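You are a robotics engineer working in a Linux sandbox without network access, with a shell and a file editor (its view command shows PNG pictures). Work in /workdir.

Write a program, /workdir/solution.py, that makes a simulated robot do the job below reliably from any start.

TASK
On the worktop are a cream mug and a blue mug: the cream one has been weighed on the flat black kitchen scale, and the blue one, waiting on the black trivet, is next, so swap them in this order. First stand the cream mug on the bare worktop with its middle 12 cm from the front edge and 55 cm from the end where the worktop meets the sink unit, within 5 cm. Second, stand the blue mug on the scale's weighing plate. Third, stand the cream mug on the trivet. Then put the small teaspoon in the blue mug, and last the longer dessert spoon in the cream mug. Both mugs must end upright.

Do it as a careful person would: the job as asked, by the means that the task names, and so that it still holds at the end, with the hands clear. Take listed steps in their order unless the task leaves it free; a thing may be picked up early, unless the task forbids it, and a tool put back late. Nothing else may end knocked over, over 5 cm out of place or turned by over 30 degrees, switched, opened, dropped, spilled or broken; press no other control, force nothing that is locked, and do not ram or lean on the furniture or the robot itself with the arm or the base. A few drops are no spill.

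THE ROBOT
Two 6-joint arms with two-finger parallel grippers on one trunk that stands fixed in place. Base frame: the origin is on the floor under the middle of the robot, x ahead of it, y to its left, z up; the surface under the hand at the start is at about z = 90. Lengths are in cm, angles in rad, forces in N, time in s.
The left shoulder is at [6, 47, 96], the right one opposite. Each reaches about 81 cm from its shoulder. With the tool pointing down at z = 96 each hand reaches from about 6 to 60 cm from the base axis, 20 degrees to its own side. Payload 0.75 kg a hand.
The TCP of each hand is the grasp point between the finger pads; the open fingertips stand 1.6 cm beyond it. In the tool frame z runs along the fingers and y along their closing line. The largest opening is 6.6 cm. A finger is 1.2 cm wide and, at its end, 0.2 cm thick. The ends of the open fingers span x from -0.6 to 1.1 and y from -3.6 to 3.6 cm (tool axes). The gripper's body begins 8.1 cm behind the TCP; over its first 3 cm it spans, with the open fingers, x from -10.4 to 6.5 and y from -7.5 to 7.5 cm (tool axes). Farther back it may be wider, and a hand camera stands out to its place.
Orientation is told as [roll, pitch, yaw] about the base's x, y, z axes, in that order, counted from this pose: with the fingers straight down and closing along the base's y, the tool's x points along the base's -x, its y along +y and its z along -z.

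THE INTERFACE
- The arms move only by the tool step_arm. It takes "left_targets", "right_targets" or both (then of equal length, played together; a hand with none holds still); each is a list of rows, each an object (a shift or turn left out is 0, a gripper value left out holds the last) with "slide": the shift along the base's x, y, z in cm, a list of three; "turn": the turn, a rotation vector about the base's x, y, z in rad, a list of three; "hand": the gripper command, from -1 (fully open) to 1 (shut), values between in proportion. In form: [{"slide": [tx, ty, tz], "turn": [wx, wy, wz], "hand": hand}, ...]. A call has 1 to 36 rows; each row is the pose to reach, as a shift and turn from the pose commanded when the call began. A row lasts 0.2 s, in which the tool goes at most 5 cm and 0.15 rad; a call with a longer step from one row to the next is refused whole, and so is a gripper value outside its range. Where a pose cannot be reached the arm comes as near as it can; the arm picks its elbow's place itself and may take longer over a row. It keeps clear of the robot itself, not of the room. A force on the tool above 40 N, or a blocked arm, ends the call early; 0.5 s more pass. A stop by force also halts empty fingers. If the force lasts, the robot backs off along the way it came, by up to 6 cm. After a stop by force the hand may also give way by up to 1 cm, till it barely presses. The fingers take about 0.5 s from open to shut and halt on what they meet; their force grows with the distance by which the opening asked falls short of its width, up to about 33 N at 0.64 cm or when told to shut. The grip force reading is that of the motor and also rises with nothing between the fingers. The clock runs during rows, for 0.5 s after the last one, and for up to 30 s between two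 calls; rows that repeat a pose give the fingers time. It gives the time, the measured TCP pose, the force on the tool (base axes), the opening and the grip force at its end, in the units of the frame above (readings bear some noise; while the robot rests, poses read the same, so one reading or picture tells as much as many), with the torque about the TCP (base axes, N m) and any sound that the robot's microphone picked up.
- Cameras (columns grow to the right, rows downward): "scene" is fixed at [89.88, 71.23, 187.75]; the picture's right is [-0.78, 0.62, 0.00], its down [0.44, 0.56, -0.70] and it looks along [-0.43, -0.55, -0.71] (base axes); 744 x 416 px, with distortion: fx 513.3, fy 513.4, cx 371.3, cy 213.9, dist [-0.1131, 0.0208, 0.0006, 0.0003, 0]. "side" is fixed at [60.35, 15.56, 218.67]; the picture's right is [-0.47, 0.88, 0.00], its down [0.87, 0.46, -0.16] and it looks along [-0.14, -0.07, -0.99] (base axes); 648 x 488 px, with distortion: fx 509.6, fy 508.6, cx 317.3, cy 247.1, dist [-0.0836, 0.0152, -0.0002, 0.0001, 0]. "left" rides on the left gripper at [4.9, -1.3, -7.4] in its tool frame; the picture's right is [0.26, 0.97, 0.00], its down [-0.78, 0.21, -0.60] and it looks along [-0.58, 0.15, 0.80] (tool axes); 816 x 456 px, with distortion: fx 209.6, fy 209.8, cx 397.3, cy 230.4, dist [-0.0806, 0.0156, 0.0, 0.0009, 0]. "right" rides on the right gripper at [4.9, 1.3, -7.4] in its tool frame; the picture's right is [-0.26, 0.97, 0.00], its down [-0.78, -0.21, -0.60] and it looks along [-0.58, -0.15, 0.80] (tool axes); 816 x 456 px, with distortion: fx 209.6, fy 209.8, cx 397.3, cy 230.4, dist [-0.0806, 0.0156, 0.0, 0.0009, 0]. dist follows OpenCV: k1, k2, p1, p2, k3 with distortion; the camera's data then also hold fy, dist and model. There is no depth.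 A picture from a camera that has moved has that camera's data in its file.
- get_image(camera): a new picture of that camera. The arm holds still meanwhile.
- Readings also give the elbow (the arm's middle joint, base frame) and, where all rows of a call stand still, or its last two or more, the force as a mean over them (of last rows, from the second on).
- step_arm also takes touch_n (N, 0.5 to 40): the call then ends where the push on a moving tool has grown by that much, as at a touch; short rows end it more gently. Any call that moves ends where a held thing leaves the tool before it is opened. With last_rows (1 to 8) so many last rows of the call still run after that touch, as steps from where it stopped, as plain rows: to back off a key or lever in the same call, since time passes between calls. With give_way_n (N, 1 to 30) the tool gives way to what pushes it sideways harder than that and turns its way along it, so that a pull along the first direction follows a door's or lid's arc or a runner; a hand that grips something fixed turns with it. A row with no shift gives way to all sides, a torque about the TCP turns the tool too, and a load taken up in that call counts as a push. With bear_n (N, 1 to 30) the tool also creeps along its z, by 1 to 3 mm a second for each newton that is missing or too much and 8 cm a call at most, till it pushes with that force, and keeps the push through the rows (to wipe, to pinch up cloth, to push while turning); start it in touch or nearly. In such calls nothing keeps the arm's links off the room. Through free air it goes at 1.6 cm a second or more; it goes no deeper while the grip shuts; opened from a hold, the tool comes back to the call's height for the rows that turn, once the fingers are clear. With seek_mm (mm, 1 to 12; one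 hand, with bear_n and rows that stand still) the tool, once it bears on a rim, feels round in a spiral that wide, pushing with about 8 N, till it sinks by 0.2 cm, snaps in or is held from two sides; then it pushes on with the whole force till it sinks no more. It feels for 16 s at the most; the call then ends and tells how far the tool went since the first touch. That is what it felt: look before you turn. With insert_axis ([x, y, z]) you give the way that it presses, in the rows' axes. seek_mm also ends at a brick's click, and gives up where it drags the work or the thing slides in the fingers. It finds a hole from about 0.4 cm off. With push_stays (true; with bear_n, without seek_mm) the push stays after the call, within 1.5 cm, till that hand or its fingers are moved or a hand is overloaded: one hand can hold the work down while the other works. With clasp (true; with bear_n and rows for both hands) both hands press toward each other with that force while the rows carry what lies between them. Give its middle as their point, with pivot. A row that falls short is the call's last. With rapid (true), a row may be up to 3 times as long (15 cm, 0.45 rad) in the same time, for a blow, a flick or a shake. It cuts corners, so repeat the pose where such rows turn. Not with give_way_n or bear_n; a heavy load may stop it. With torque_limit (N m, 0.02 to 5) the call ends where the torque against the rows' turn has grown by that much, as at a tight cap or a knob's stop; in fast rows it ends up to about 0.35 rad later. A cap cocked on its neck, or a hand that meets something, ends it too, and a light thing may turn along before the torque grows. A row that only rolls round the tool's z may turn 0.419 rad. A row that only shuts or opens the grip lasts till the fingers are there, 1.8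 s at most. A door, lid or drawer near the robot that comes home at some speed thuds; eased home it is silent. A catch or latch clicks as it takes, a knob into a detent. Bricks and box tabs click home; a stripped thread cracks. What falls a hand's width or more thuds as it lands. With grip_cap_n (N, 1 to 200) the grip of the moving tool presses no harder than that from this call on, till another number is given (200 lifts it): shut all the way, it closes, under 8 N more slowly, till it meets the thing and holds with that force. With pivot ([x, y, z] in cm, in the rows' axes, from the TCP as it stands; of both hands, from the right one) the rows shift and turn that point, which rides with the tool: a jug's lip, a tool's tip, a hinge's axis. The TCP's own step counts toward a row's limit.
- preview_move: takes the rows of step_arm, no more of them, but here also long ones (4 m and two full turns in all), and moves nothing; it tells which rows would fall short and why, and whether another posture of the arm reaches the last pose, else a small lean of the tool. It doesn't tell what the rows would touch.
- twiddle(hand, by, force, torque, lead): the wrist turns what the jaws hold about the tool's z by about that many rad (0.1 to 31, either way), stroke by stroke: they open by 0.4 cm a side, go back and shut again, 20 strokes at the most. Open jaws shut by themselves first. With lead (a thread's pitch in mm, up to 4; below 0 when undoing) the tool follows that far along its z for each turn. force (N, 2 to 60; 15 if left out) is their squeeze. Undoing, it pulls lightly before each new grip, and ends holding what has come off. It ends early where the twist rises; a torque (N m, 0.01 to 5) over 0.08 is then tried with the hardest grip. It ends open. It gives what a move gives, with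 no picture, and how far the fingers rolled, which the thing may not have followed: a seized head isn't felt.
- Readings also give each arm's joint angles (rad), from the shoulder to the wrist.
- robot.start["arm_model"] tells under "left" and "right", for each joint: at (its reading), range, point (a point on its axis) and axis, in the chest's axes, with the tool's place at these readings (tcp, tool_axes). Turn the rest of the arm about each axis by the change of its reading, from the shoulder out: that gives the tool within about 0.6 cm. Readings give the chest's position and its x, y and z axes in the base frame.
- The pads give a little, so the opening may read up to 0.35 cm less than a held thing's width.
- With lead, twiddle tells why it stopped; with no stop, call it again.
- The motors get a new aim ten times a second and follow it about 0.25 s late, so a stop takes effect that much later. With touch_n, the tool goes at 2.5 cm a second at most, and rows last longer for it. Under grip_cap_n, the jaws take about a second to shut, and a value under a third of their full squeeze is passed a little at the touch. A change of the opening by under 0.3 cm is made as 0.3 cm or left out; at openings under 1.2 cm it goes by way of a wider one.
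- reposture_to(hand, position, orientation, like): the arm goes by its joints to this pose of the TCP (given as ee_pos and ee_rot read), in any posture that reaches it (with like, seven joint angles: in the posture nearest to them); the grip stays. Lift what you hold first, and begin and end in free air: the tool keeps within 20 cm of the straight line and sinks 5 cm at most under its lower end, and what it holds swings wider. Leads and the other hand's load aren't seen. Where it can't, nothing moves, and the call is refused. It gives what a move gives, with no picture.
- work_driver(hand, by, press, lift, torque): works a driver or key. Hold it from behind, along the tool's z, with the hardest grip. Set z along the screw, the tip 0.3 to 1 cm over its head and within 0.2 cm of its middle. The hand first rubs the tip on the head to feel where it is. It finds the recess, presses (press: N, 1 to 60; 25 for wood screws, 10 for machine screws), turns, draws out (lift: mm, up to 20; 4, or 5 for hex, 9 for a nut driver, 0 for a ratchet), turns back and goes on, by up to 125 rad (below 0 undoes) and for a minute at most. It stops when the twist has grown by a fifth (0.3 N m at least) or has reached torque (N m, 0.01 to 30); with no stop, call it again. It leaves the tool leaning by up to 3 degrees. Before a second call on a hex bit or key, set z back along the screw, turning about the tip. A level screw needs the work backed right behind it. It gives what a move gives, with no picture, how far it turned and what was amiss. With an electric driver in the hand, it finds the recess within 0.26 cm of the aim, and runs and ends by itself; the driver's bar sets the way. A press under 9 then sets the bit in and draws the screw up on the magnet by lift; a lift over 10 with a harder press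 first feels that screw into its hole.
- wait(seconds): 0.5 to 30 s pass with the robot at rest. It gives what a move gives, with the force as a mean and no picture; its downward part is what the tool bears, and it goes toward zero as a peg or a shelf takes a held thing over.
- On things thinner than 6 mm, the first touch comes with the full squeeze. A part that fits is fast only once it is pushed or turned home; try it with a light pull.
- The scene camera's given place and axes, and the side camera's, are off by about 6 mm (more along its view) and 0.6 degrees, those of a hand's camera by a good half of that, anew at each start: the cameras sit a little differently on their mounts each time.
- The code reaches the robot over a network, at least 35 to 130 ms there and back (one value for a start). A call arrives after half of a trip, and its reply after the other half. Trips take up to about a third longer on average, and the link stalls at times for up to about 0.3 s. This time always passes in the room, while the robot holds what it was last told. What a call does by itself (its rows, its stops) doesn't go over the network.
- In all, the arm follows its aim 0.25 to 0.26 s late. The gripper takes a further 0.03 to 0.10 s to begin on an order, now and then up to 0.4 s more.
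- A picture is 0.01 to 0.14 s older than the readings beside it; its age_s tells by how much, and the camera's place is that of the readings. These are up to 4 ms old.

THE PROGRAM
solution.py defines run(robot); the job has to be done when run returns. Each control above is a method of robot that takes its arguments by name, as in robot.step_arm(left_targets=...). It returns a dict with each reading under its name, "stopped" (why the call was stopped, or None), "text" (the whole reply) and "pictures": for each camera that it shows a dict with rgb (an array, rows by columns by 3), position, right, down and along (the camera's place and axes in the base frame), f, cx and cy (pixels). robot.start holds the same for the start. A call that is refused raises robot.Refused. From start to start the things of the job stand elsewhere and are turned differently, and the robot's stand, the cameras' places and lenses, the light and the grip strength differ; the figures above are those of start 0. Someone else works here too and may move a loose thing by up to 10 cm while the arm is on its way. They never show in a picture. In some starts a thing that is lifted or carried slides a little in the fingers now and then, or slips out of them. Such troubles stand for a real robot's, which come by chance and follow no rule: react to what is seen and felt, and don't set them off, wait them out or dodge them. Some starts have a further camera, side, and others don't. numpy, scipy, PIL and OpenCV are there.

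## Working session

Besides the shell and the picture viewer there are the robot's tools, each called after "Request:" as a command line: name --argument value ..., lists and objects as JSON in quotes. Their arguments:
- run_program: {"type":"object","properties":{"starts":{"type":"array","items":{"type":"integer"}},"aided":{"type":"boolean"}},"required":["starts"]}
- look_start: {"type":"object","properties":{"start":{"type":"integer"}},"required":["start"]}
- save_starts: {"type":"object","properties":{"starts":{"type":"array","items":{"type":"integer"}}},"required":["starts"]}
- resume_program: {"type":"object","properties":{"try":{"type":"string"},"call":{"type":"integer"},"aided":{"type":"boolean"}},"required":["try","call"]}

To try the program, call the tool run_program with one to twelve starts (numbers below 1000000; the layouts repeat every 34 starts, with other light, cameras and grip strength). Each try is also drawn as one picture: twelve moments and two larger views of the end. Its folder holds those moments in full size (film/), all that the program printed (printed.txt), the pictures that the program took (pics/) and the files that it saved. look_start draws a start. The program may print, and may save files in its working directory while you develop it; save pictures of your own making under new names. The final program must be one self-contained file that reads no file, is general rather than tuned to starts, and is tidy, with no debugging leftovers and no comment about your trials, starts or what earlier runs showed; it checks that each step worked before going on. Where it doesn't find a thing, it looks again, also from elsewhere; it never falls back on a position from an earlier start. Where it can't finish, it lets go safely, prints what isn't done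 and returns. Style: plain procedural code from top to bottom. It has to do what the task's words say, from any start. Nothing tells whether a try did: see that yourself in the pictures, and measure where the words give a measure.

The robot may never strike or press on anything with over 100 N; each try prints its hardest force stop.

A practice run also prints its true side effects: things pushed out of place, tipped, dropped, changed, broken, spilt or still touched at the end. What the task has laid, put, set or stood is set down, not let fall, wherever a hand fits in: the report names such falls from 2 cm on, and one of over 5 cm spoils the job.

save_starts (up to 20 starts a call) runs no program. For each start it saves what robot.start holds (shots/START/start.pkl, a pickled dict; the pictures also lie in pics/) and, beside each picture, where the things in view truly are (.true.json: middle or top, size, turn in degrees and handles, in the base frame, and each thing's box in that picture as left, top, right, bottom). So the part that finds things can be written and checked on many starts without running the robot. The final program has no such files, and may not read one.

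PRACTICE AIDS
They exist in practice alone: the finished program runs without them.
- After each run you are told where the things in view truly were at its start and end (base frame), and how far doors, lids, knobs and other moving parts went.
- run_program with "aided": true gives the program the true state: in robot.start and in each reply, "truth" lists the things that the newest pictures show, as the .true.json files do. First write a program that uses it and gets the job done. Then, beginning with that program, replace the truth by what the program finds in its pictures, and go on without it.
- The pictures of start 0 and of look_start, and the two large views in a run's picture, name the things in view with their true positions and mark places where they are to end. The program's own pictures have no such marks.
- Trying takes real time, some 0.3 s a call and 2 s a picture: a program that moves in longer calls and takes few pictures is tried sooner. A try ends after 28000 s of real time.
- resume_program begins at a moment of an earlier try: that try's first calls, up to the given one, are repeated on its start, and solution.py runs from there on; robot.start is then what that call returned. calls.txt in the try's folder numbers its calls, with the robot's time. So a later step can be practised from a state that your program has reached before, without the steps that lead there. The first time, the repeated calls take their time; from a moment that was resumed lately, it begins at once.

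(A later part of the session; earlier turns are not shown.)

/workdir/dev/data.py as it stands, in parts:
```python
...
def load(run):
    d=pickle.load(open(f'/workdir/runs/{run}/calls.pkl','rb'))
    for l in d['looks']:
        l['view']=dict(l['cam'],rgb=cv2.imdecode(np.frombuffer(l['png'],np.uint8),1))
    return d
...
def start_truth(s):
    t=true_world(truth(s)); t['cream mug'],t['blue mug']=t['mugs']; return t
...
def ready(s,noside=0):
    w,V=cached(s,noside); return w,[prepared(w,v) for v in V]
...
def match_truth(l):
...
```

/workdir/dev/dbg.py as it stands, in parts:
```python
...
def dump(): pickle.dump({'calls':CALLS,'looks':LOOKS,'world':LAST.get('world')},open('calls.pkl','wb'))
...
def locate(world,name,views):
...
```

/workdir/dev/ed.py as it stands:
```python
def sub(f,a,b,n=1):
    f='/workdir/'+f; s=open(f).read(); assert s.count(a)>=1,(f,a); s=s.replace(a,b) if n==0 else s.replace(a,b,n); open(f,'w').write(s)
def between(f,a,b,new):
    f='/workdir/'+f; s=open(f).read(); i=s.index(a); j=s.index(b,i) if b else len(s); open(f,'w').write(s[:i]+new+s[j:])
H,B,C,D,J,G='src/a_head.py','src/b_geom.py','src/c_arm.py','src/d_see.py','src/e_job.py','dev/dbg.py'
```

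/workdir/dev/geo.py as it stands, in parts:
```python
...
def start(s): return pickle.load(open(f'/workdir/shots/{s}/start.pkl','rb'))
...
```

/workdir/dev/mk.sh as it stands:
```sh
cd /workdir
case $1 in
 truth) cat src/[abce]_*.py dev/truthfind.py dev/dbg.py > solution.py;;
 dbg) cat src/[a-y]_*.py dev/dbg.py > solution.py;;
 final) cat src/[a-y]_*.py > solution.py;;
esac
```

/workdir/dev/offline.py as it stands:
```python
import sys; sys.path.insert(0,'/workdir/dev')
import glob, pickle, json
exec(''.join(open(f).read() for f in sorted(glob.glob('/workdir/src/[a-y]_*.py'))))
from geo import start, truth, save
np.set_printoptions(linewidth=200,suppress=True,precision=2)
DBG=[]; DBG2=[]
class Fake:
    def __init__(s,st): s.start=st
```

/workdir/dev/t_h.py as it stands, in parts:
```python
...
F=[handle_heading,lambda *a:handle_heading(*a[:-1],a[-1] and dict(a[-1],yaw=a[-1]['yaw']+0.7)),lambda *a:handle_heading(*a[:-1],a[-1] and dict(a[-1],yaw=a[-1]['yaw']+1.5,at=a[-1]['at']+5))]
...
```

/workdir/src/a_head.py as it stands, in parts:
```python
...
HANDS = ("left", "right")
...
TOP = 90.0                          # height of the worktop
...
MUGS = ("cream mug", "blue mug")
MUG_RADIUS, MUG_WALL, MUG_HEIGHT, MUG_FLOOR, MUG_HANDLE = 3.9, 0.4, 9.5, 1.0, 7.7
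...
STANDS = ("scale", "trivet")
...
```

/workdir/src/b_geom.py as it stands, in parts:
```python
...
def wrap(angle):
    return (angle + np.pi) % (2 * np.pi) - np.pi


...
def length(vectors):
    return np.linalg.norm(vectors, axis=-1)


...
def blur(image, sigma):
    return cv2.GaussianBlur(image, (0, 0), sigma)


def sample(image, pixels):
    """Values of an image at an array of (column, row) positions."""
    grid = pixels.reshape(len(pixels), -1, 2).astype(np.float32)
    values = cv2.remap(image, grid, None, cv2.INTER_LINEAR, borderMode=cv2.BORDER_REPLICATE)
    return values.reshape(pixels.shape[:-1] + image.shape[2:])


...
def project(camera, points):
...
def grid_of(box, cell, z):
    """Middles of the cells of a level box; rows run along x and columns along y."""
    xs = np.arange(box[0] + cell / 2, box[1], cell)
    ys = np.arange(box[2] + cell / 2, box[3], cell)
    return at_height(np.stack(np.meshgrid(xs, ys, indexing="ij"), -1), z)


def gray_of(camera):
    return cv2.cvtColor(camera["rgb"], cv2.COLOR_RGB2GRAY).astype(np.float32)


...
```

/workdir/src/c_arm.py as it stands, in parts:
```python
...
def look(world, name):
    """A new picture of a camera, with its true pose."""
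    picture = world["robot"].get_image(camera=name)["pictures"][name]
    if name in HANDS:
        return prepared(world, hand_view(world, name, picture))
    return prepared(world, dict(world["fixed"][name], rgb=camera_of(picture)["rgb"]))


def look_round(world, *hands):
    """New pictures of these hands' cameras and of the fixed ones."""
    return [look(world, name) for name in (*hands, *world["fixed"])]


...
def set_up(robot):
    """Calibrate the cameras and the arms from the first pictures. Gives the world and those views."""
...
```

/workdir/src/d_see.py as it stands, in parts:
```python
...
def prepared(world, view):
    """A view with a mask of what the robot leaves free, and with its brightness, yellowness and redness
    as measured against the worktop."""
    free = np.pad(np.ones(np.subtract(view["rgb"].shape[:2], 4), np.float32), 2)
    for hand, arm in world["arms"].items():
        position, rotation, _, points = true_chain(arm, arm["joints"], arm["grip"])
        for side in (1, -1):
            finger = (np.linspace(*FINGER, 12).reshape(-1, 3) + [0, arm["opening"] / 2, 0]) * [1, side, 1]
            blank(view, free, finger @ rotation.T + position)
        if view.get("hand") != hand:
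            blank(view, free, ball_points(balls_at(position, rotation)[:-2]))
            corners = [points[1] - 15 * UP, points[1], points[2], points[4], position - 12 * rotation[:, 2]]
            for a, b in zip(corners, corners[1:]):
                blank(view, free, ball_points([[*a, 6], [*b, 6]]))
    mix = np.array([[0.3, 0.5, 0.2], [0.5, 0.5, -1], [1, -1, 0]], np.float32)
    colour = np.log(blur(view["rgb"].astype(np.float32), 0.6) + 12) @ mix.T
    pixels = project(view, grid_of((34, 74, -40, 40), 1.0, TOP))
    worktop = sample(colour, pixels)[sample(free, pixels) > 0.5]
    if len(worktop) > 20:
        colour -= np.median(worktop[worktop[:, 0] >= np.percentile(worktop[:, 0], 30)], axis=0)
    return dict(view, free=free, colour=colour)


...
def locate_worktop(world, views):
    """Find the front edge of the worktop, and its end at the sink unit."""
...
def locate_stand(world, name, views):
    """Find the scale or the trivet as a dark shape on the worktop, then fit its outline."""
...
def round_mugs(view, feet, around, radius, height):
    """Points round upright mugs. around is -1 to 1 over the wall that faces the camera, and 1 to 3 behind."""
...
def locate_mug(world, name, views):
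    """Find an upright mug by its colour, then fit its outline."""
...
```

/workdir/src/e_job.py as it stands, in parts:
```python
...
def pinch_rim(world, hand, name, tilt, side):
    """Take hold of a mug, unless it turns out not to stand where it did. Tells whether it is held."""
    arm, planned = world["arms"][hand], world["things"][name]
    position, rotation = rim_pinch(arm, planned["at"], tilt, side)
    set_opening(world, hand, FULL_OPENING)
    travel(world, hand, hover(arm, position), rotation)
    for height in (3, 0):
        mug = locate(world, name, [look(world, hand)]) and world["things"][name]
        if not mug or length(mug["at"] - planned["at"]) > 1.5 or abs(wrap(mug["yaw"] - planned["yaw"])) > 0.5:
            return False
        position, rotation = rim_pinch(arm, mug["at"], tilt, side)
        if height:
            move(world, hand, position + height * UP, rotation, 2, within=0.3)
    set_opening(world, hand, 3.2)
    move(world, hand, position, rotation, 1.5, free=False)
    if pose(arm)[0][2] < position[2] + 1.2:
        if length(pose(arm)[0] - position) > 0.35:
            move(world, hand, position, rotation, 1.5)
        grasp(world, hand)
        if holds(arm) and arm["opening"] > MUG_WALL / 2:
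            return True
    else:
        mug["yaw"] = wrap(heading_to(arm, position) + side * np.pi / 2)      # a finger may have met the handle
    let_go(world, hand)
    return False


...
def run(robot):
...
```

```bash
cd /workdir; df -h . | tail -1; du -sh shots runs cache; cat dev/geo.py; cat dev/t_mug.py; ls dev
```

```text
/dev/vda        252G  8.4G   73G  11% /
475M	shots
5.1G	runs
1.4G	cache
import numpy as np, cv2, pickle, json, glob
from scipy.spatial.transform import Rotation as Rot
def axes(c): return np.array([c['right'],c['down'],c['along']],float)
def project(c,P):
    q=(np.asarray(P,float)-c['position'])@axes(c).T
    z=np.maximum(q[...,2],1e-3); x=q[...,0]/z; y=q[...,1]/z
    k1,k2,p1,p2,k3=c['dist']; r2=x*x+y*y
    g=1+r2*(k1+r2*(k2+r2*k3))
    u=c['f']*(x*g+2*p1*x*y+p2*(r2+2*x*x))+c['cx']; v=c['fy']*(y*g+p1*(r2+2*y*y)+2*p2*x*y)+c['cy']
    return np.stack([u,v],-1)
def ortho(c,x0,x1,y0,y1,res,z=90,img=None):
    X,Y=np.meshgrid(np.arange(x0,x1,res),np.arange(y0,y1,res),indexing='ij')
    uv=project(c,np.stack([X,Y,np.full_like(X,z)],-1)).astype(np.float32)
    return cv2.remap(c['rgb'] if img is None else img,uv[...,0],uv[...,1],cv2.INTER_LINEAR)
def start(s): return pickle.load(open(f'/workdir/shots/{s}/start.pkl','rb'))
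def truth(s):
    T={}
    for f in glob.glob(f'/workdir/shots/{s}/pics/*.true.json'):
        for t in json.load(open(f))['things']:
            T[(t['name'],tuple(t.get('centre',t.get('top'))))]=t
    return list(T.values())
def save(n,im): cv2.imwrite('/workdir/v/'+n,np.ascontiguousarray(im[...,::-1]) if im.ndim==3 else im)
import sys,time,copy
from data import *
from multiprocessing import Pool
cv2.setNumThreads(1)
def one(run):
    d,G=groups(run); T0=match_truth(G[0][0]); out=[]
    for g in G[1:45]:
      l=g[-1]; T=match_truth(l); where=l['where'][0] if l['where'][0]!='look_round' else l['where'][1]
      if where in('look_at','pinch_handle','carry_mug','put_spoon','survey') or len(l['things'])<4: continue
      for noside in (0,1):
        ls=[l for l in g if not(noside and l['name']=='side')][-3:]
        if noside and len(ls)==len(g): continue
        w={'edge':T0['edge'],'end':T0['end'],'things':copy.deepcopy(l['things'])}; V=[x['view'] for x in ls]
        names=MUGS
        if where=='pinch_rim': names=[min([n for n in MUGS if n in T],key=lambda n:length(T[n]['at']+12*UP-pose(l['arms'][l['name']])[0]-5*pose(l['arms'][l['name']])[1][:,2]))]
        for n in names:
            if n not in T: continue
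            DBG.clear(); ok=locate_mug(w,n,V); r=DBG[-1]
            e=length(r[1][:2]-T[n]['at'][:2])
            w2=dict(w,things=copy.deepcopy(w['things'])); DBG.clear()
            okf=locate_mug(w2,n,[dict(v,free=free_of_mugs({'things':T},v,[n])) for v in V]); f=DBG[-1]
            out.append((int(run.split('start')[1]),l['call'],where=='pinch_rim',noside,n==MUGS[1],ok,e,np.degrees(wrap(w['things'][n]['yaw']-T[n]['yaw'])),r[2],r[3]-max(r[4],0),okf*(length(f[1]-T[n]['at'])>2),f[2]*(length(f[1]-T[n]['at'])>2)*(f[3]>max(f[4],0)+0.03),f[3]))
    return out
runs=sys.argv[1:] or aided_runs()
with Pool(2) as p: R=np.array(sum(p.map(one,runs,1),[]),float)
np.save('/tmp/mug.npy',R)
for hov in(0,1):
  for blue in(0,1):
    X=R[(R[:,2]==hov)&(R[:,4]==blue)]; K=X[X[:,6]<1.2]
    print('hover',hov,'blue',blue,len(X),'ok',X[:,5].sum(),'wrong',((X[:,6]>1.2)&(X[:,5]>0)).sum(),'false',X[:,10].sum(),'score',np.percentile(K[:,8],[0,5,50]),'col',np.percentile(K[:,9],[0,5,50]),'false score',np.sort(X[:,11])[-3:],'col',X[np.argsort(X[:,11])[-3:],12])
print(R[(R[:,5]>0)&((R[:,6]>1.2)|(abs(R[:,7])>25))][:8]); print(R[R[:,10]>0][:5])
an1.py
an2.py
an3.py
an4.py
an5.py
base.py
cache.py
data.py
dbg.py
e1.py
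e2.py
e3.py
e4.py
ed.py
geo.py
h_data.py
in_data.py
kin.py
lg.sh
mk.sh
mv.py
offline.py
plans.py
reg.py
sheet.py
sp.py
sp_data.py
st.py
sum.sh
sw.py
t1.py
t_h.py
t_h2.py
t_in.py
t_in2.py
t_in3.py
t_mug.py
t_run.py
t_sing.py
t_spoon.py
t_start.py
t_tint.py
tip.py
truthfind.py
v1.py
v2.py
v3.py
v4.py
```

Request:
save_starts --starts '[220,221,222,223,224,225,226,227,228,229,230,231,232,233,234,235,236,237,238,239]'

```text
shots/220: start.pkl, pics/000_scene.true.json, pics/000_right.true.json, pics/000_left.true.json, pics/000_side.true.json
shots/221: start.pkl, pics/000_scene.true.json, pics/000_right.true.json, pics/000_left.true.json, pics/000_side.true.json
shots/222: start.pkl, pics/000_scene.true.json, pics/000_right.true.json, pics/000_left.true.json, pics/000_side.true.json
shots/223: start.pkl, pics/000_scene.true.json, pics/000_right.true.json, pics/000_left.true.json, pics/000_side.true.json
shots/224: start.pkl, pics/000_scene.true.json, pics/000_right.true.json, pics/000_left.true.json, pics/000_side.true.json
shots/225: start.pkl, pics/000_scene.true.json, pics/000_right.true.json, pics/000_left.true.json, pics/000_side.true.json
shots/226: start.pkl, pics/000_scene.true.json, pics/000_right.true.json, pics/000_left.true.json, pics/000_side.true.json
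shots/227: start.pkl, pics/000_scene.true.json, pics/000_right.true.json, pics/000_left.true.json, pics/000_side.true.json
shots/228: start.pkl, pics/000_scene.true.json, pics/000_right.true.json, pics/000_left.true.json, pics/000_side.true.json
shots/229: start.pkl, pics/000_scene.true.json, pics/000_right.true.json, pics/000_left.true.json, pics/000_side.true.json
shots/230: start.pkl, pics/000_scene.true.json, pics/000_right.true.json, pics/000_left.true.json, pics/000_side.true.json
shots/231: start.pkl, pics/000_scene.true.json, pics/000_right.true.json, pics/000_left.true.json, pics/000_side.true.json
shots/232: start.pkl, pics/000_scene.true.json, pics/000_right.true.json, pics/000_left.true.json, pics/000_side.true.json
shots/233: start.pkl, pics/000_scene.true.json, pics/000_right.true.json, pics/000_left.true.json, pics/000_side.true.json
shots/234: start.pkl, pics/000_scene.true.json, pics/000_right.true.json, pics/000_left.true.json, pics/000_side.true.json
shots/235: start.pkl, pics/000_scene.true.json, pics/000_right.true.json, pics/000_left.true.json, pics/000_side.true.json
shots/236: start.pkl, pics/000_scene.true.json, pics/000_right.true.json, pics/000_left.true.json, pics/000_side.true.json
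shots/237: start.pkl, pics/000_scene.true.json, pics/000_right.true.json, pics/000_left.true.json, pics/000_side.true.json
shots/238: start.pkl, pics/000_scene.true.json, pics/000_right.true.json, pics/000_left.true.json, pics/000_side.true.json
shots/239: start.pkl, pics/000_scene.true.json, pics/000_right.true.json, pics/000_left.true.json, pics/000_side.true.json
```

Request:
save_starts --starts '[240,241,242,243,244,245,246,247,248,249,250,251,252,253,254,255,256,257,258,259]'

```text
shots/240: start.pkl, pics/000_scene.true.json, pics/000_right.true.json, pics/000_left.true.json, pics/000_side.true.json
shots/241: start.pkl, pics/000_scene.true.json, pics/000_right.true.json, pics/000_left.true.json, pics/000_side.true.json
shots/242: start.pkl, pics/000_scene.true.json, pics/000_right.true.json, pics/000_left.true.json, pics/000_side.true.json
shots/243: start.pkl, pics/000_scene.true.json, pics/000_right.true.json, pics/000_left.true.json, pics/000_side.true.json
shots/244: start.pkl, pics/000_scene.true.json, pics/000_right.true.json, pics/000_left.true.json, pics/000_side.true.json
shots/245: start.pkl, pics/000_scene.true.json, pics/000_right.true.json, pics/000_left.true.json, pics/000_side.true.json
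shots/246: start.pkl, pics/000_scene.true.json, pics/000_right.true.json, pics/000_left.true.json, pics/000_side.true.json
shots/247: start.pkl, pics/000_scene.true.json, pics/000_right.true.json, pics/000_left.true.json, pics/000_side.true.json
shots/248: start.pkl, pics/000_scene.true.json, pics/000_right.true.json, pics/000_left.true.json, pics/000_side.true.json
shots/249: start.pkl, pics/000_scene.true.json, pics/000_right.true.json, pics/000_left.true.json, pics/000_side.true.json
shots/250: start.pkl, pics/000_scene.true.json, pics/000_right.true.json, pics/000_left.true.json, pics/000_side.true.json
shots/251: start.pkl, pics/000_scene.true.json, pics/000_right.true.json, pics/000_left.true.json, pics/000_side.true.json
shots/252: start.pkl, pics/000_scene.true.json, pics/000_right.true.json, pics/000_left.true.json, pics/000_side.true.json
shots/253: start.pkl, pics/000_scene.true.json, pics/000_right.true.json, pics/000_left.true.json, pics/000_side.true.json
shots/254: start.pkl, pics/000_scene.true.json, pics/000_right.true.json, pics/000_left.true.json, pics/000_side.true.json
shots/255: start.pkl, pics/000_scene.true.json, pics/000_right.true.json, pics/000_left.true.json, pics/000_side.true.json
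shots/256: start.pkl, pics/000_scene.true.json, pics/000_right.true.json, pics/000_left.true.json, pics/000_side.true.json
shots/257: start.pkl, pics/000_scene.true.json, pics/000_right.true.json, pics/000_left.true.json, pics/000_side.true.json
shots/258: start.pkl, pics/000_scene.true.json, pics/000_right.true.json, pics/000_left.true.json, pics/000_side.true.json
shots/259: start.pkl, pics/000_scene.true.json, pics/000_right.true.json, pics/000_left.true.json, pics/000_side.true.json
```

Request:
save_starts --starts '[260,261,262,263,264,265,266,267,268,269,270,271,272,273,274,275,276,277,278,279]'

```text
shots/260: start.pkl, pics/000_scene.true.json, pics/000_right.true.json, pics/000_left.true.json, pics/000_side.true.json
shots/261: start.pkl, pics/000_scene.true.json, pics/000_right.true.json, pics/000_left.true.json, pics/000_side.true.json
shots/262: start.pkl, pics/000_scene.true.json, pics/000_right.true.json, pics/000_left.true.json, pics/000_side.true.json
shots/263: start.pkl, pics/000_scene.true.json, pics/000_right.true.json, pics/000_left.true.json, pics/000_side.true.json
shots/264: start.pkl, pics/000_scene.true.json, pics/000_right.true.json, pics/000_left.true.json, pics/000_side.true.json
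shots/265: start.pkl, pics/000_scene.true.json, pics/000_right.true.json, pics/000_left.true.json, pics/000_side.true.json
shots/266: start.pkl, pics/000_scene.true.json, pics/000_right.true.json, pics/000_left.true.json, pics/000_side.true.json
shots/267: start.pkl, pics/000_scene.true.json, pics/000_right.true.json, pics/000_left.true.json, pics/000_side.true.json
shots/268: start.pkl, pics/000_scene.true.json, pics/000_right.true.json, pics/000_left.true.json, pics/000_side.true.json
shots/269: start.pkl, pics/000_scene.true.json, pics/000_right.true.json, pics/000_left.true.json, pics/000_side.true.json
shots/270: start.pkl, pics/000_scene.true.json, pics/000_right.true.json, pics/000_left.true.json, pics/000_side.true.json
shots/271: start.pkl, pics/000_scene.true.json, pics/000_right.true.json, pics/000_left.true.json, pics/000_side.true.json
shots/272: start.pkl, pics/000_scene.true.json, pics/000_right.true.json, pics/000_left.true.json, pics/000_side.true.json
shots/273: start.pkl, pics/000_scene.true.json, pics/000_right.true.json, pics/000_left.true.json, pics/000_side.true.json
shots/274: start.pkl, pics/000_scene.true.json, pics/000_right.true.json, pics/000_left.true.json, pics/000_side.true.json
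shots/275: start.pkl, pics/000_scene.true.json, pics/000_right.true.json, pics/000_left.true.json, pics/000_side.true.json
shots/276: start.pkl, pics/000_scene.true.json, pics/000_right.true.json, pics/000_left.true.json, pics/000_side.true.json
shots/277: start.pkl, pics/000_scene.true.json, pics/000_right.true.json, pics/000_left.true.json, pics/000_side.true.json
shots/278: start.pkl, pics/000_scene.true.json, pics/000_right.true.json, pics/000_left.true.json, pics/000_side.true.json
shots/279: start.pkl, pics/000_scene.true.json, pics/000_right.true.json, pics/000_left.true.json, pics/000_side.true.json
```

Request:
save_starts --starts '[280,281,282,283,284,285,286,287,288,289,290,291,292,293,294,295,296,297,298,299]'

```text
shots/280: start.pkl, pics/000_scene.true.json, pics/000_right.true.json, pics/000_left.true.json, pics/000_side.true.json
shots/281: start.pkl, pics/000_scene.true.json, pics/000_right.true.json, pics/000_left.true.json, pics/000_side.true.json
shots/282: start.pkl, pics/000_scene.true.json, pics/000_right.true.json, pics/000_left.true.json, pics/000_side.true.json
shots/283: start.pkl, pics/000_scene.true.json, pics/000_right.true.json, pics/000_left.true.json, pics/000_side.true.json
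shots/284: start.pkl, pics/000_scene.true.json, pics/000_right.true.json, pics/000_left.true.json, pics/000_side.true.json
shots/285: start.pkl, pics/000_scene.true.json, pics/000_right.true.json, pics/000_left.true.json, pics/000_side.true.json
shots/286: start.pkl, pics/000_scene.true.json, pics/000_right.true.json, pics/000_left.true.json, pics/000_side.true.json
shots/287: start.pkl, pics/000_scene.true.json, pics/000_right.true.json, pics/000_left.true.json, pics/000_side.true.json
shots/288: start.pkl, pics/000_scene.true.json, pics/000_right.true.json, pics/000_left.true.json, pics/000_side.true.json
shots/289: start.pkl, pics/000_scene.true.json, pics/000_right.true.json, pics/000_left.true.json, pics/000_side.true.json
shots/290: start.pkl, pics/000_scene.true.json, pics/000_right.true.json, pics/000_left.true.json, pics/000_side.true.json
shots/291: start.pkl, pics/000_scene.true.json, pics/000_right.true.json, pics/000_left.true.json, pics/000_side.true.json
shots/292: start.pkl, pics/000_scene.true.json, pics/000_right.true.json, pics/000_left.true.json, pics/000_side.true.json
shots/293: start.pkl, pics/000_scene.true.json, pics/000_right.true.json, pics/000_left.true.json, pics/000_side.true.json
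shots/294: start.pkl, pics/000_scene.true.json, pics/000_right.true.json, pics/000_left.true.json, pics/000_side.true.json
shots/295: start.pkl, pics/000_scene.true.json, pics/000_right.true.json, pics/000_left.true.json, pics/000_side.true.json
shots/296: start.pkl, pics/000_scene.true.json, pics/000_right.true.json, pics/000_left.true.json, pics/000_side.true.json
shots/297: start.pkl, pics/000_scene.true.json, pics/000_right.true.json, pics/000_left.true.json, pics/000_side.true.json
shots/298: start.pkl, pics/000_scene.true.json, pics/000_right.true.json, pics/000_left.true.json, pics/000_side.true.json
shots/299: start.pkl, pics/000_scene.true.json, pics/000_right.true.json, pics/000_left.true.json, pics/000_side.true.json
```

```bash
cd /workdir/dev; cat t_start.py cache.py; grep -A3 "def aided_runs" data.py
```

```text
import sys,time; sys.path.insert(0,'/workdir/dev')
from data import *
from multiprocessing import Pool
np.set_printoptions(threshold=100000); cv2.setNumThreads(1)
def one(job):
    s,n=job
    w,V=ready(s,n); T=start_truth(s); DBG.clear(); w.update(edge=T['edge'],end=T['end'],things={}); t=time.time()
    r=[s,n]
    for name in MUGS:
        ok=locate_mug(w,name,V); _,b,e,c=DBG[-1]; r+=[*(b[:2]-T[name]['at'][:2]),np.degrees(wrap(w['things'][name]['yaw']-T[name]['yaw'])) if ok else 999,e,c]
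    for m,st in zip(MUGS,STANDS): w['things'][st]=dict(at=w['things'].get(m,T[m])['at'],yaw=0.0)
    for name in('scale','trivet'):
        locate_stand(w,name,V); _,b,sc=DBG[-1]; r+=[*(b[:2]-T[name]['at'][:2]),sc]
    return r+[time.time()-t]
with Pool(2) as p: R=np.array(p.map(one,[(s,n) for s in range(60) for n in(0,1)]))
print(R.min(0)); print(R.max(0)); print(np.median(R,0)); B=R[(np.abs(R[:,[2,3,7,8,12,13,15,16]]).max(1)>1.0)|(R[:,[5,10,14,17]].min(1)<0.5)|(R[:,[6,11]].min(1)<0.25)]
print('yaw unseen/bad',[(int((R[R[:,1]==n][:,k]==999).sum()),int(((np.abs(R[R[:,1]==n][:,k])>25)&(R[R[:,1]==n][:,k]!=999)).sum())) for n in(0,1) for k in(4,9)])
import sys; sys.path.insert(0,'/workdir/dev')
from data import *
import time
from multiprocessing import Pool
cv2.setNumThreads(1)
def one(job):
    s,noside=job
    st=start(s)
    if noside: st['pictures']={k:v for k,v in st['pictures'].items() if k!='side'}
    t=time.time(); world,views=set_up(Fake(st)); world.pop('robot')
    pickle.dump((world,views),open(f'/workdir/cache/{s}_{noside}.pkl','wb'))
    return s,noside,[v.get('matched') for v in views[-2:]],round(time.time()-t,1)
if __name__=='__main__':
    rng=range(int(sys.argv[1]),int(sys.argv[2]))
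    with Pool(2) as p:
        r=p.map(one,[(s,n) for s in rng for n in (0,1)])
    print([x for x in r if not all(x[2])], np.mean([x[3] for x in r]))
def aided_runs():
    return [r for r in sorted(os.listdir('/workdir/runs')) if r>='008' and os.path.exists(f'/workdir/runs/{r}/calls.pkl') and r not in('008_start1','008_start2') and '  T ' in open(f'/workdir/runs/{r}/log.txt').read()]
```

```bash
cd /workdir/dev; cat > t_all.py <<'E'
import sys,time; sys.path.insert(0,'/workdir/dev')
from data import *
from multiprocessing import Pool
cv2.setNumThreads(1)
def one(job):
    s,n=job; f=f'/workdir/cache/{s}_{n}.pkl'
    if not os.path.exists(f):
        st=start(s)
        if n: st['pictures']={k:v for k,v in st['pictures'].items() if k!='side'}
        world,views=set_up(Fake(st)); world.pop('robot'); views=[{k:x for k,x in v.items() if k not in('free','colour')} for v in views]
        pickle.dump((world,views),open(f,'wb'))
    w,V=ready(s,n); T=start_truth(s); r={'s':s,'n':n,'matched':[v.get('matched') for v in V[-2:]],'fixed':len(V)-2,'grip':[len(a['fingertips']) for a in w['arms'].values()]}
    w['things']={}
    r['top']=locate_worktop(w,V) and (round(w['edge']-T['edge'],1),round(w['end']-T['end'],1))
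    w.update(edge=T['edge'],end=T['end'])
    for name in MUGS:
        ok=locate_mug(w,name,V); _,b,e,c,o=DBG[-1]; r[name]=(ok,length(b[:2]-T[name]['at'][:2]),e,c)
    for m,st in zip(MUGS,STANDS): w['things'][st]=dict(at=w['things'].get(m,T[m])['at'],yaw=0.0)
    for name in STANDS:
        ok=locate_stand(w,name,V); _,b,sc=DBG[-1]; r[name]=(ok,length(b[:2]-T[name]['at'][:2]),sc)
    r['light']=[]
    for v in V:
        px=project(v,grid_of((34,60,-40,50),1.0,TOP)); m=sample(v['free'],px)>0.5
        rgb=sample(blur(v['rgb'].astype(np.float32),1.5),px)[m]; rgb=np.median(rgb[rgb.sum(1)>np.percentile(rgb.sum(1),30)],0)
        g=gray_of(v); fine=np.abs(g-blur(g,1.0)); 
        r['light'].append([*rgb,np.percentile(blur(fine,3),10),np.median(sample(blur(fine,2),px)[m])])
    return r
S=[int(x) for x in os.listdir('/workdir/shots')]
with Pool(2) as p: R=p.map(one,[(s,n) for s in sorted(S) for n in(0,1) if s>=200 or n==0],1)
pickle.dump(R,open('/workdir/cache/all.pkl','wb'))
E
time timeout 570 python3 t_all.py
```

```text
real	9m30.014s
user	0m0.952s
sys	0m0.174s
```

```bash
cd /workdir/dev; ls ../cache/2??_* | wc -l; time python3 t_all.py
```

```text
170multiprocessing.pool.RemoteTraceback: 
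"""
Traceback (most recent call last):
  File "/workdir/dev/t_all.py", line 20, in one
    ok=locate_stand(w,name,V); _,b,sc=DBG[-1]; r[name]=(ok,length(b[:2]-T[name]['at'][:2]),sc)
                                                                        ~^^^^^^
KeyError: 'scale'
"""

The above exception was the direct cause of the following exception:

Traceback (most recent call last):
  File "/workdir/dev/t_all.py", line 29, in <module>
    with Pool(2) as p: R=p.map(one,[(s,n) for s in sorted(S) for n in(0,1) if s>=200 or n==0],1)
                         ~~~~~^^^^^^^^^^^^^^^^^^^^^^^^^^^^^^^^^^^^^^^^^^^^^^^^^^^^^^^^^^^^^^^^^^
KeyError: 'scale'

real	3m23.231s
user	6m3.791s
sys	0m26.614s
```

```bash
cd /workdir/dev; sed -i "s/length(b\[:2\]-T\[name\]\['at'\]\[:2\]),sc)/length(b[:2]-T.get(name,T[MUGS[STANDS.index(name)]])['at'][:2]),sc)/" t_all.py; time python3 t_all.py; cat > t_all2.py <<'E'
from data import *
R=pickle.load(open('/workdir/cache/all.pkl','rb'))
print(len(R),'unmatched',[(r['s'],r['n'],r['matched']) for r in R if not all(r['matched'])])
print('fixed',[(r['s'],r['n']) for r in R if r['fixed']!=2-r['n']],'grip',[(r['s'],r['n'],r['grip']) for r in R if min(r['grip'])==0])
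print('top',[(r['s'],r['n'],r['top']) for r in R if not r['top'] or max(map(abs,r['top']))>1.2])
for n in MUGS+STANDS: print(n,'miss',sum(not r[n][0] for r in R),'wrong',[(r['s'],r['n'],np.round(r[n][1:],2)) for r in R if r[n][0] and r[n][1]>1.5])
Q=[r for r in R if r['n']==0 and r['fixed']==2]; S=np.array([r['s'] for r in Q]); L=np.array([r['light'] for r in Q])
for k,c in enumerate(('scene','side','left','right')):
    X=L[:,k]; F={'bright':X[:,:3].mean(1),'yellow':np.log((X[:,0]+X[:,1])/2/X[:,2]),'red':np.log(X[:,0]/X[:,1]),'noise':X[:,3],'fine':X[:,4]/X[:,:3].mean(1)*100}
    for n,f in F.items():
        o=np.argsort(f); print(c,n,np.percentile(f,[0,10,50,90,100]),S[o[:3]],S[o[-3:]])
E
python3 t_all2.py
```

```text
260 unmatched []
fixed [] grip [(6, 0, [1, 0]), (10, 0, [1, 0]), (13, 0, [1, 0]), (22, 0, [1, 0]), (33, 0, [1, 0]), (40, 0, [1, 0]), (47, 0, [1, 0]), (57, 0, [1, 0]), (201, 0, [1, 0]), (201, 1, [1, 0]), (206, 0, [0, 1]), (206, 1, [0, 1]), (210, 0, [1, 0]), (210, 1, [1, 0]), (214, 0, [0, 1]), (214, 1, [0, 1]), (226, 0, [1, 0]), (226, 1, [1, 0]), (232, 0, [1, 0]), (232, 1, [1, 0]), (235, 0, [1, 0]), (235, 1, [1, 0]), (251, 0, [1, 0]), (251, 1, [1, 0]), (252, 0, [1, 0]), (252, 1, [1, 0]), (259, 0, [1, 0]), (259, 1, [1, 0]), (266, 0, [1, 0]), (266, 1, [1, 0]), (268, 0, [1, 0]), (268, 1, [1, 0]), (269, 0, [1, 0]), (269, 1, [1, 0]), (271, 0, [1, 0]), (271, 1, [1, 0]), (278, 0, [1, 0]), (278, 1, [1, 0]), (279, 0, [1, 0]), (279, 1, [1, 0]), (286, 0, [1, 0]), (286, 1, [1, 0]), (287, 0, [0, 1]), (287, 1, [0, 1]), (290, 0, [1, 0]), (290, 1, [1, 0])]
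top [(287, 1, (np.float64(-0.6), np.float64(-1.7))), (290, 1, (np.float64(0.2), np.float64(-1.3)))]
cream mug miss 103 wrong []
blue mug miss 54 wrong []
scale miss 0 wrong []
trivet miss 0 wrong []
scene bright [103.44 126.57 149.07 170.23 205.02] [ 49 253 272] [273 261  32]
scene yellow [-0.14 -0.08 -0.01  0.06  0.14] [284  31 230] [ 30 271  49]
scene red [-0.09 -0.03  0.01  0.07  0.11] [284  31 299] [281 271 256]
scene noise [0.39 0.47 0.69 1.21 1.43] [268  24 269] [ 55 207 291]
scene fine [1.67 2.07 2.85 3.66 4.41] [292 249  21] [ 7 43 13]
side bright [119.41 135.21 156.07 179.41 205.3 ] [228 274 237] [284  10 226]
side yellow [-0.14 -0.07 -0.02  0.04  0.11] [ 9 44 26] [227 271  53]
side red [-0.08 -0.04  0.01  0.05  0.11] [249 294 203] [287 271 227]
side noise [0.41 0.48 0.75 1.24 1.44] [  4 281 299] [234 232 282]
side fine [1.66 1.96 3.19 5.03 6.48] [285  54 276] [ 19 275   5]
left bright [108.65 141.97 168.38 194.96 227.11] [252 206 269] [265 226 249]
left yellow [-0.14 -0.08 -0.01  0.07  0.13] [230 243 254] [ 53 276 237]
left red [-0.08 -0.03  0.02  0.06  0.11] [230 205 254] [  3 264 276]
left noise [0.38 0.43 0.69 1.19 1.34] [209 238 289] [249 299 233]
left fine [0.83 1.2  1.83 2.76 3.76] [ 16 203  35] [295  25  57]
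right bright [112.24 134.2  157.99 184.37 210.2 ] [299  40  33] [ 26 250 295]
right yellow [-0.2  -0.1  -0.04  0.04  0.08] [ 47  28 249] [261 256 225]
right red [-0.17 -0.05  0.    0.04  0.1 ] [47 28 48] [226 256 225]
right noise [0.39 0.43 0.69 1.15 1.36] [229  11  21] [206   0 263]
right fine [0.88 1.16 1.92 2.72 3.34] [ 15 202 211] [201   9  36]
real	2m11.519s
user	4m1.314s
sys	0m12.058s
```

```bash
cd /workdir/dev; cat > t1.py <<'E'
from data import *
R=pickle.load(open('/workdir/cache/all.pkl','rb'))
for n in MUGS:
  for ns in(0,1):
    X=np.array([r[n] for r in R if r['n']==ns],float); M=X[X[:,0]==0]
    print(n,ns,len(X),len(M),'far off',(M[:,1]>1.5).sum(),'low score',((M[:,1]<1.5)&(M[:,2]<0.66)).sum(),'low col',((M[:,1]<1.5)&(M[:,2]>0.66)&(M[:,3]<(0.03 if n==MUGS[0] else .32))).sum())
for run in('016_start121','016_start119','016_start112'):
    d=load(run)
    for l in d['looks'][:24]:
        if l['name'] not in HANDS: continue
        v=prepared({'arms':l['arms']},l['view']); T=match_truth(l)
        if 'cream mug' not in T: continue
        px=project(v,grid_of((34,60,-40,50),1.0,TOP)); m=sample(v['free'],px)>0.5
        rgb=sample(blur(v['rgb'].astype(np.float32),1.5),px)[m]; rgb=np.median(rgb[rgb.sum(1)>np.percentile(rgb.sum(1),30)],0)
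        a,h=np.meshgrid(np.linspace(-0.7,0.7,4),[1.2,3.5,6,8.3]); wp=project(v,round_mugs(v,T['cream mug']['at'][None],a.ravel(),np.array(MUG_RADIUS),h.ravel()))
        ok=sample(v['free'],wp)[0]>0.5
        if ok.sum()>5: print(run[-3:],l['call'],l['name'],rgb.round(),np.percentile(sample(v['rgb'],wp)[0][ok],[20,80],axis=0).ravel().round())
E
python3 t1.py | awk 'NR<=4 || NR%2==0' | head -40
```

```text
cream mug 0 160 35 far off 0 low score 0 low col 0
cream mug 1 100 68 far off 0 low score 0 low col 0
blue mug 0 160 13 far off 0 low score 0 low col 0
blue mug 1 100 41 far off 0 low score 0 low col 0
121 11 left [201. 202. 205.] [254. 255. 253. 255. 255. 255.]
121 18 left [236. 237. 240.] [254. 254. 254. 255. 255. 255.]
121 24 left [211. 212. 215.] [254. 254. 254. 255. 255. 255.]
121 30 left [201. 201. 204.] [254. 254. 253. 255. 255. 255.]
119 2 left [218. 217. 221.] [252. 252. 246. 255. 255. 255.]
119 13 left [226. 224. 234.] [254. 255. 254. 255. 255. 255.]
112 2 left [188. 191. 198.] [210. 214. 195. 255. 255. 255.]
112 11 left [170. 173. 177.] [245. 246. 226. 254. 255. 255.]
112 25 left [155. 156. 168.] [251. 253. 235. 255. 255. 255.]
```

```bash
cd /workdir/dev; python3 t_mug.py 016_start121 016_start119 016_start112 016_start120 2>&1 | cut -c1-200 | head -20; cat > e2.py <<'E'
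from ed import *
sub(D,'''    pixels = project(view, grid_of((34, 74''','''    colour[..., 0] += 0.4 * np.clip((blur(view["rgb"].min(-1).astype(np.float32), 1.2) - 245) / 7, 0, 1)    # burnt out
    pixels = project(view, grid_of((34, 74''')
E
python3 e2.py;  python3 t_mug.py 016_start121 016_start119 016_start112 016_start120 2>&1 | cut -c1-200 | head -20
```

```text
hover 0 blue 0 88 ok 81.0 wrong 0 false 1.0 score [0.47 0.69 0.92] col [-0.05  0.17  0.64] false score [0.58 0.63 0.71] col [0.5  0.5  0.65]
hover 0 blue 1 88 ok 85.0 wrong 0 false 0.0 score [0.84 0.98 1.13] col [0.55 0.7  0.8 ] false score [0.48 0.53 0.56] col [0.12 0.14 0.39]
hover 1 blue 0 13 ok 12.0 wrong 0 false 0.0 score [0.7  0.74 0.83] col [-0.06  0.01  0.53] false score [0.39 0.4  0.47] col [0.42 0.36 0.39]
hover 1 blue 1 6 ok 6.0 wrong 0 false 0.0 score [1.01 1.02 1.05] col [0.7  0.71 0.76] false score [0. 0. 0.] col [0. 0. 0.]
[]
[[120.    59.     0.     1.     0.     1.     0.2   -3.     0.88   0.58   1.     0.71   0.65]]
hover 0 blue 0 88 ok 83.0 wrong 0 false 1.0 score [0.47 0.75 0.98] col [0.33 0.49 0.7 ] false score [0.58 0.63 0.71] col [0.5  0.5  0.65]
hover 0 blue 1 88 ok 85.0 wrong 0 false 0.0 score [0.84 1.   1.13] col [0.55 0.7  0.8 ] false score [0.48 0.53 0.56] col [0.12 0.14 0.39]
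hover 1 blue 0 13 ok 13.0 wrong 0 false 0.0 score [0.76 0.76 0.99] col [0.46 0.5  0.62] false score [0.39 0.4  0.47] col [0.42 0.36 0.37]
hover 1 blue 1 6 ok 6.0 wrong 0 false 0.0 score [1.01 1.02 1.05] col [0.7  0.71 0.76] false score [0. 0. 0.] col [0. 0. 0.]
[]
[[120.    59.     0.     1.     0.     1.     0.2   -3.     0.88   0.58   1.     0.71   0.65]]
```

```bash
cd /workdir/dev; cat > e2.py <<'E'
from ed import *
sub(J,'''        mug = locate(world, name, [look(world, hand)]) and world["things"][name]
        if not mug or length(mug["at"] - planned["at"]) > 1.5 or abs(wrap(mug["yaw"] - planned["yaw"])) > 0.5:
            return False
''','''        if not (locate(world, name, [look(world, hand)]) or locate(world, name, look_round(world, hand))):
            return False
        mug = world["things"][name]
        if length(mug["at"] - planned["at"]) > 1.5 or abs(wrap(mug["yaw"] - planned["yaw"])) > 0.5:
            return False
''')
E
python3 e2.py; sh mk.sh dbg
```

```text
(no output)
```

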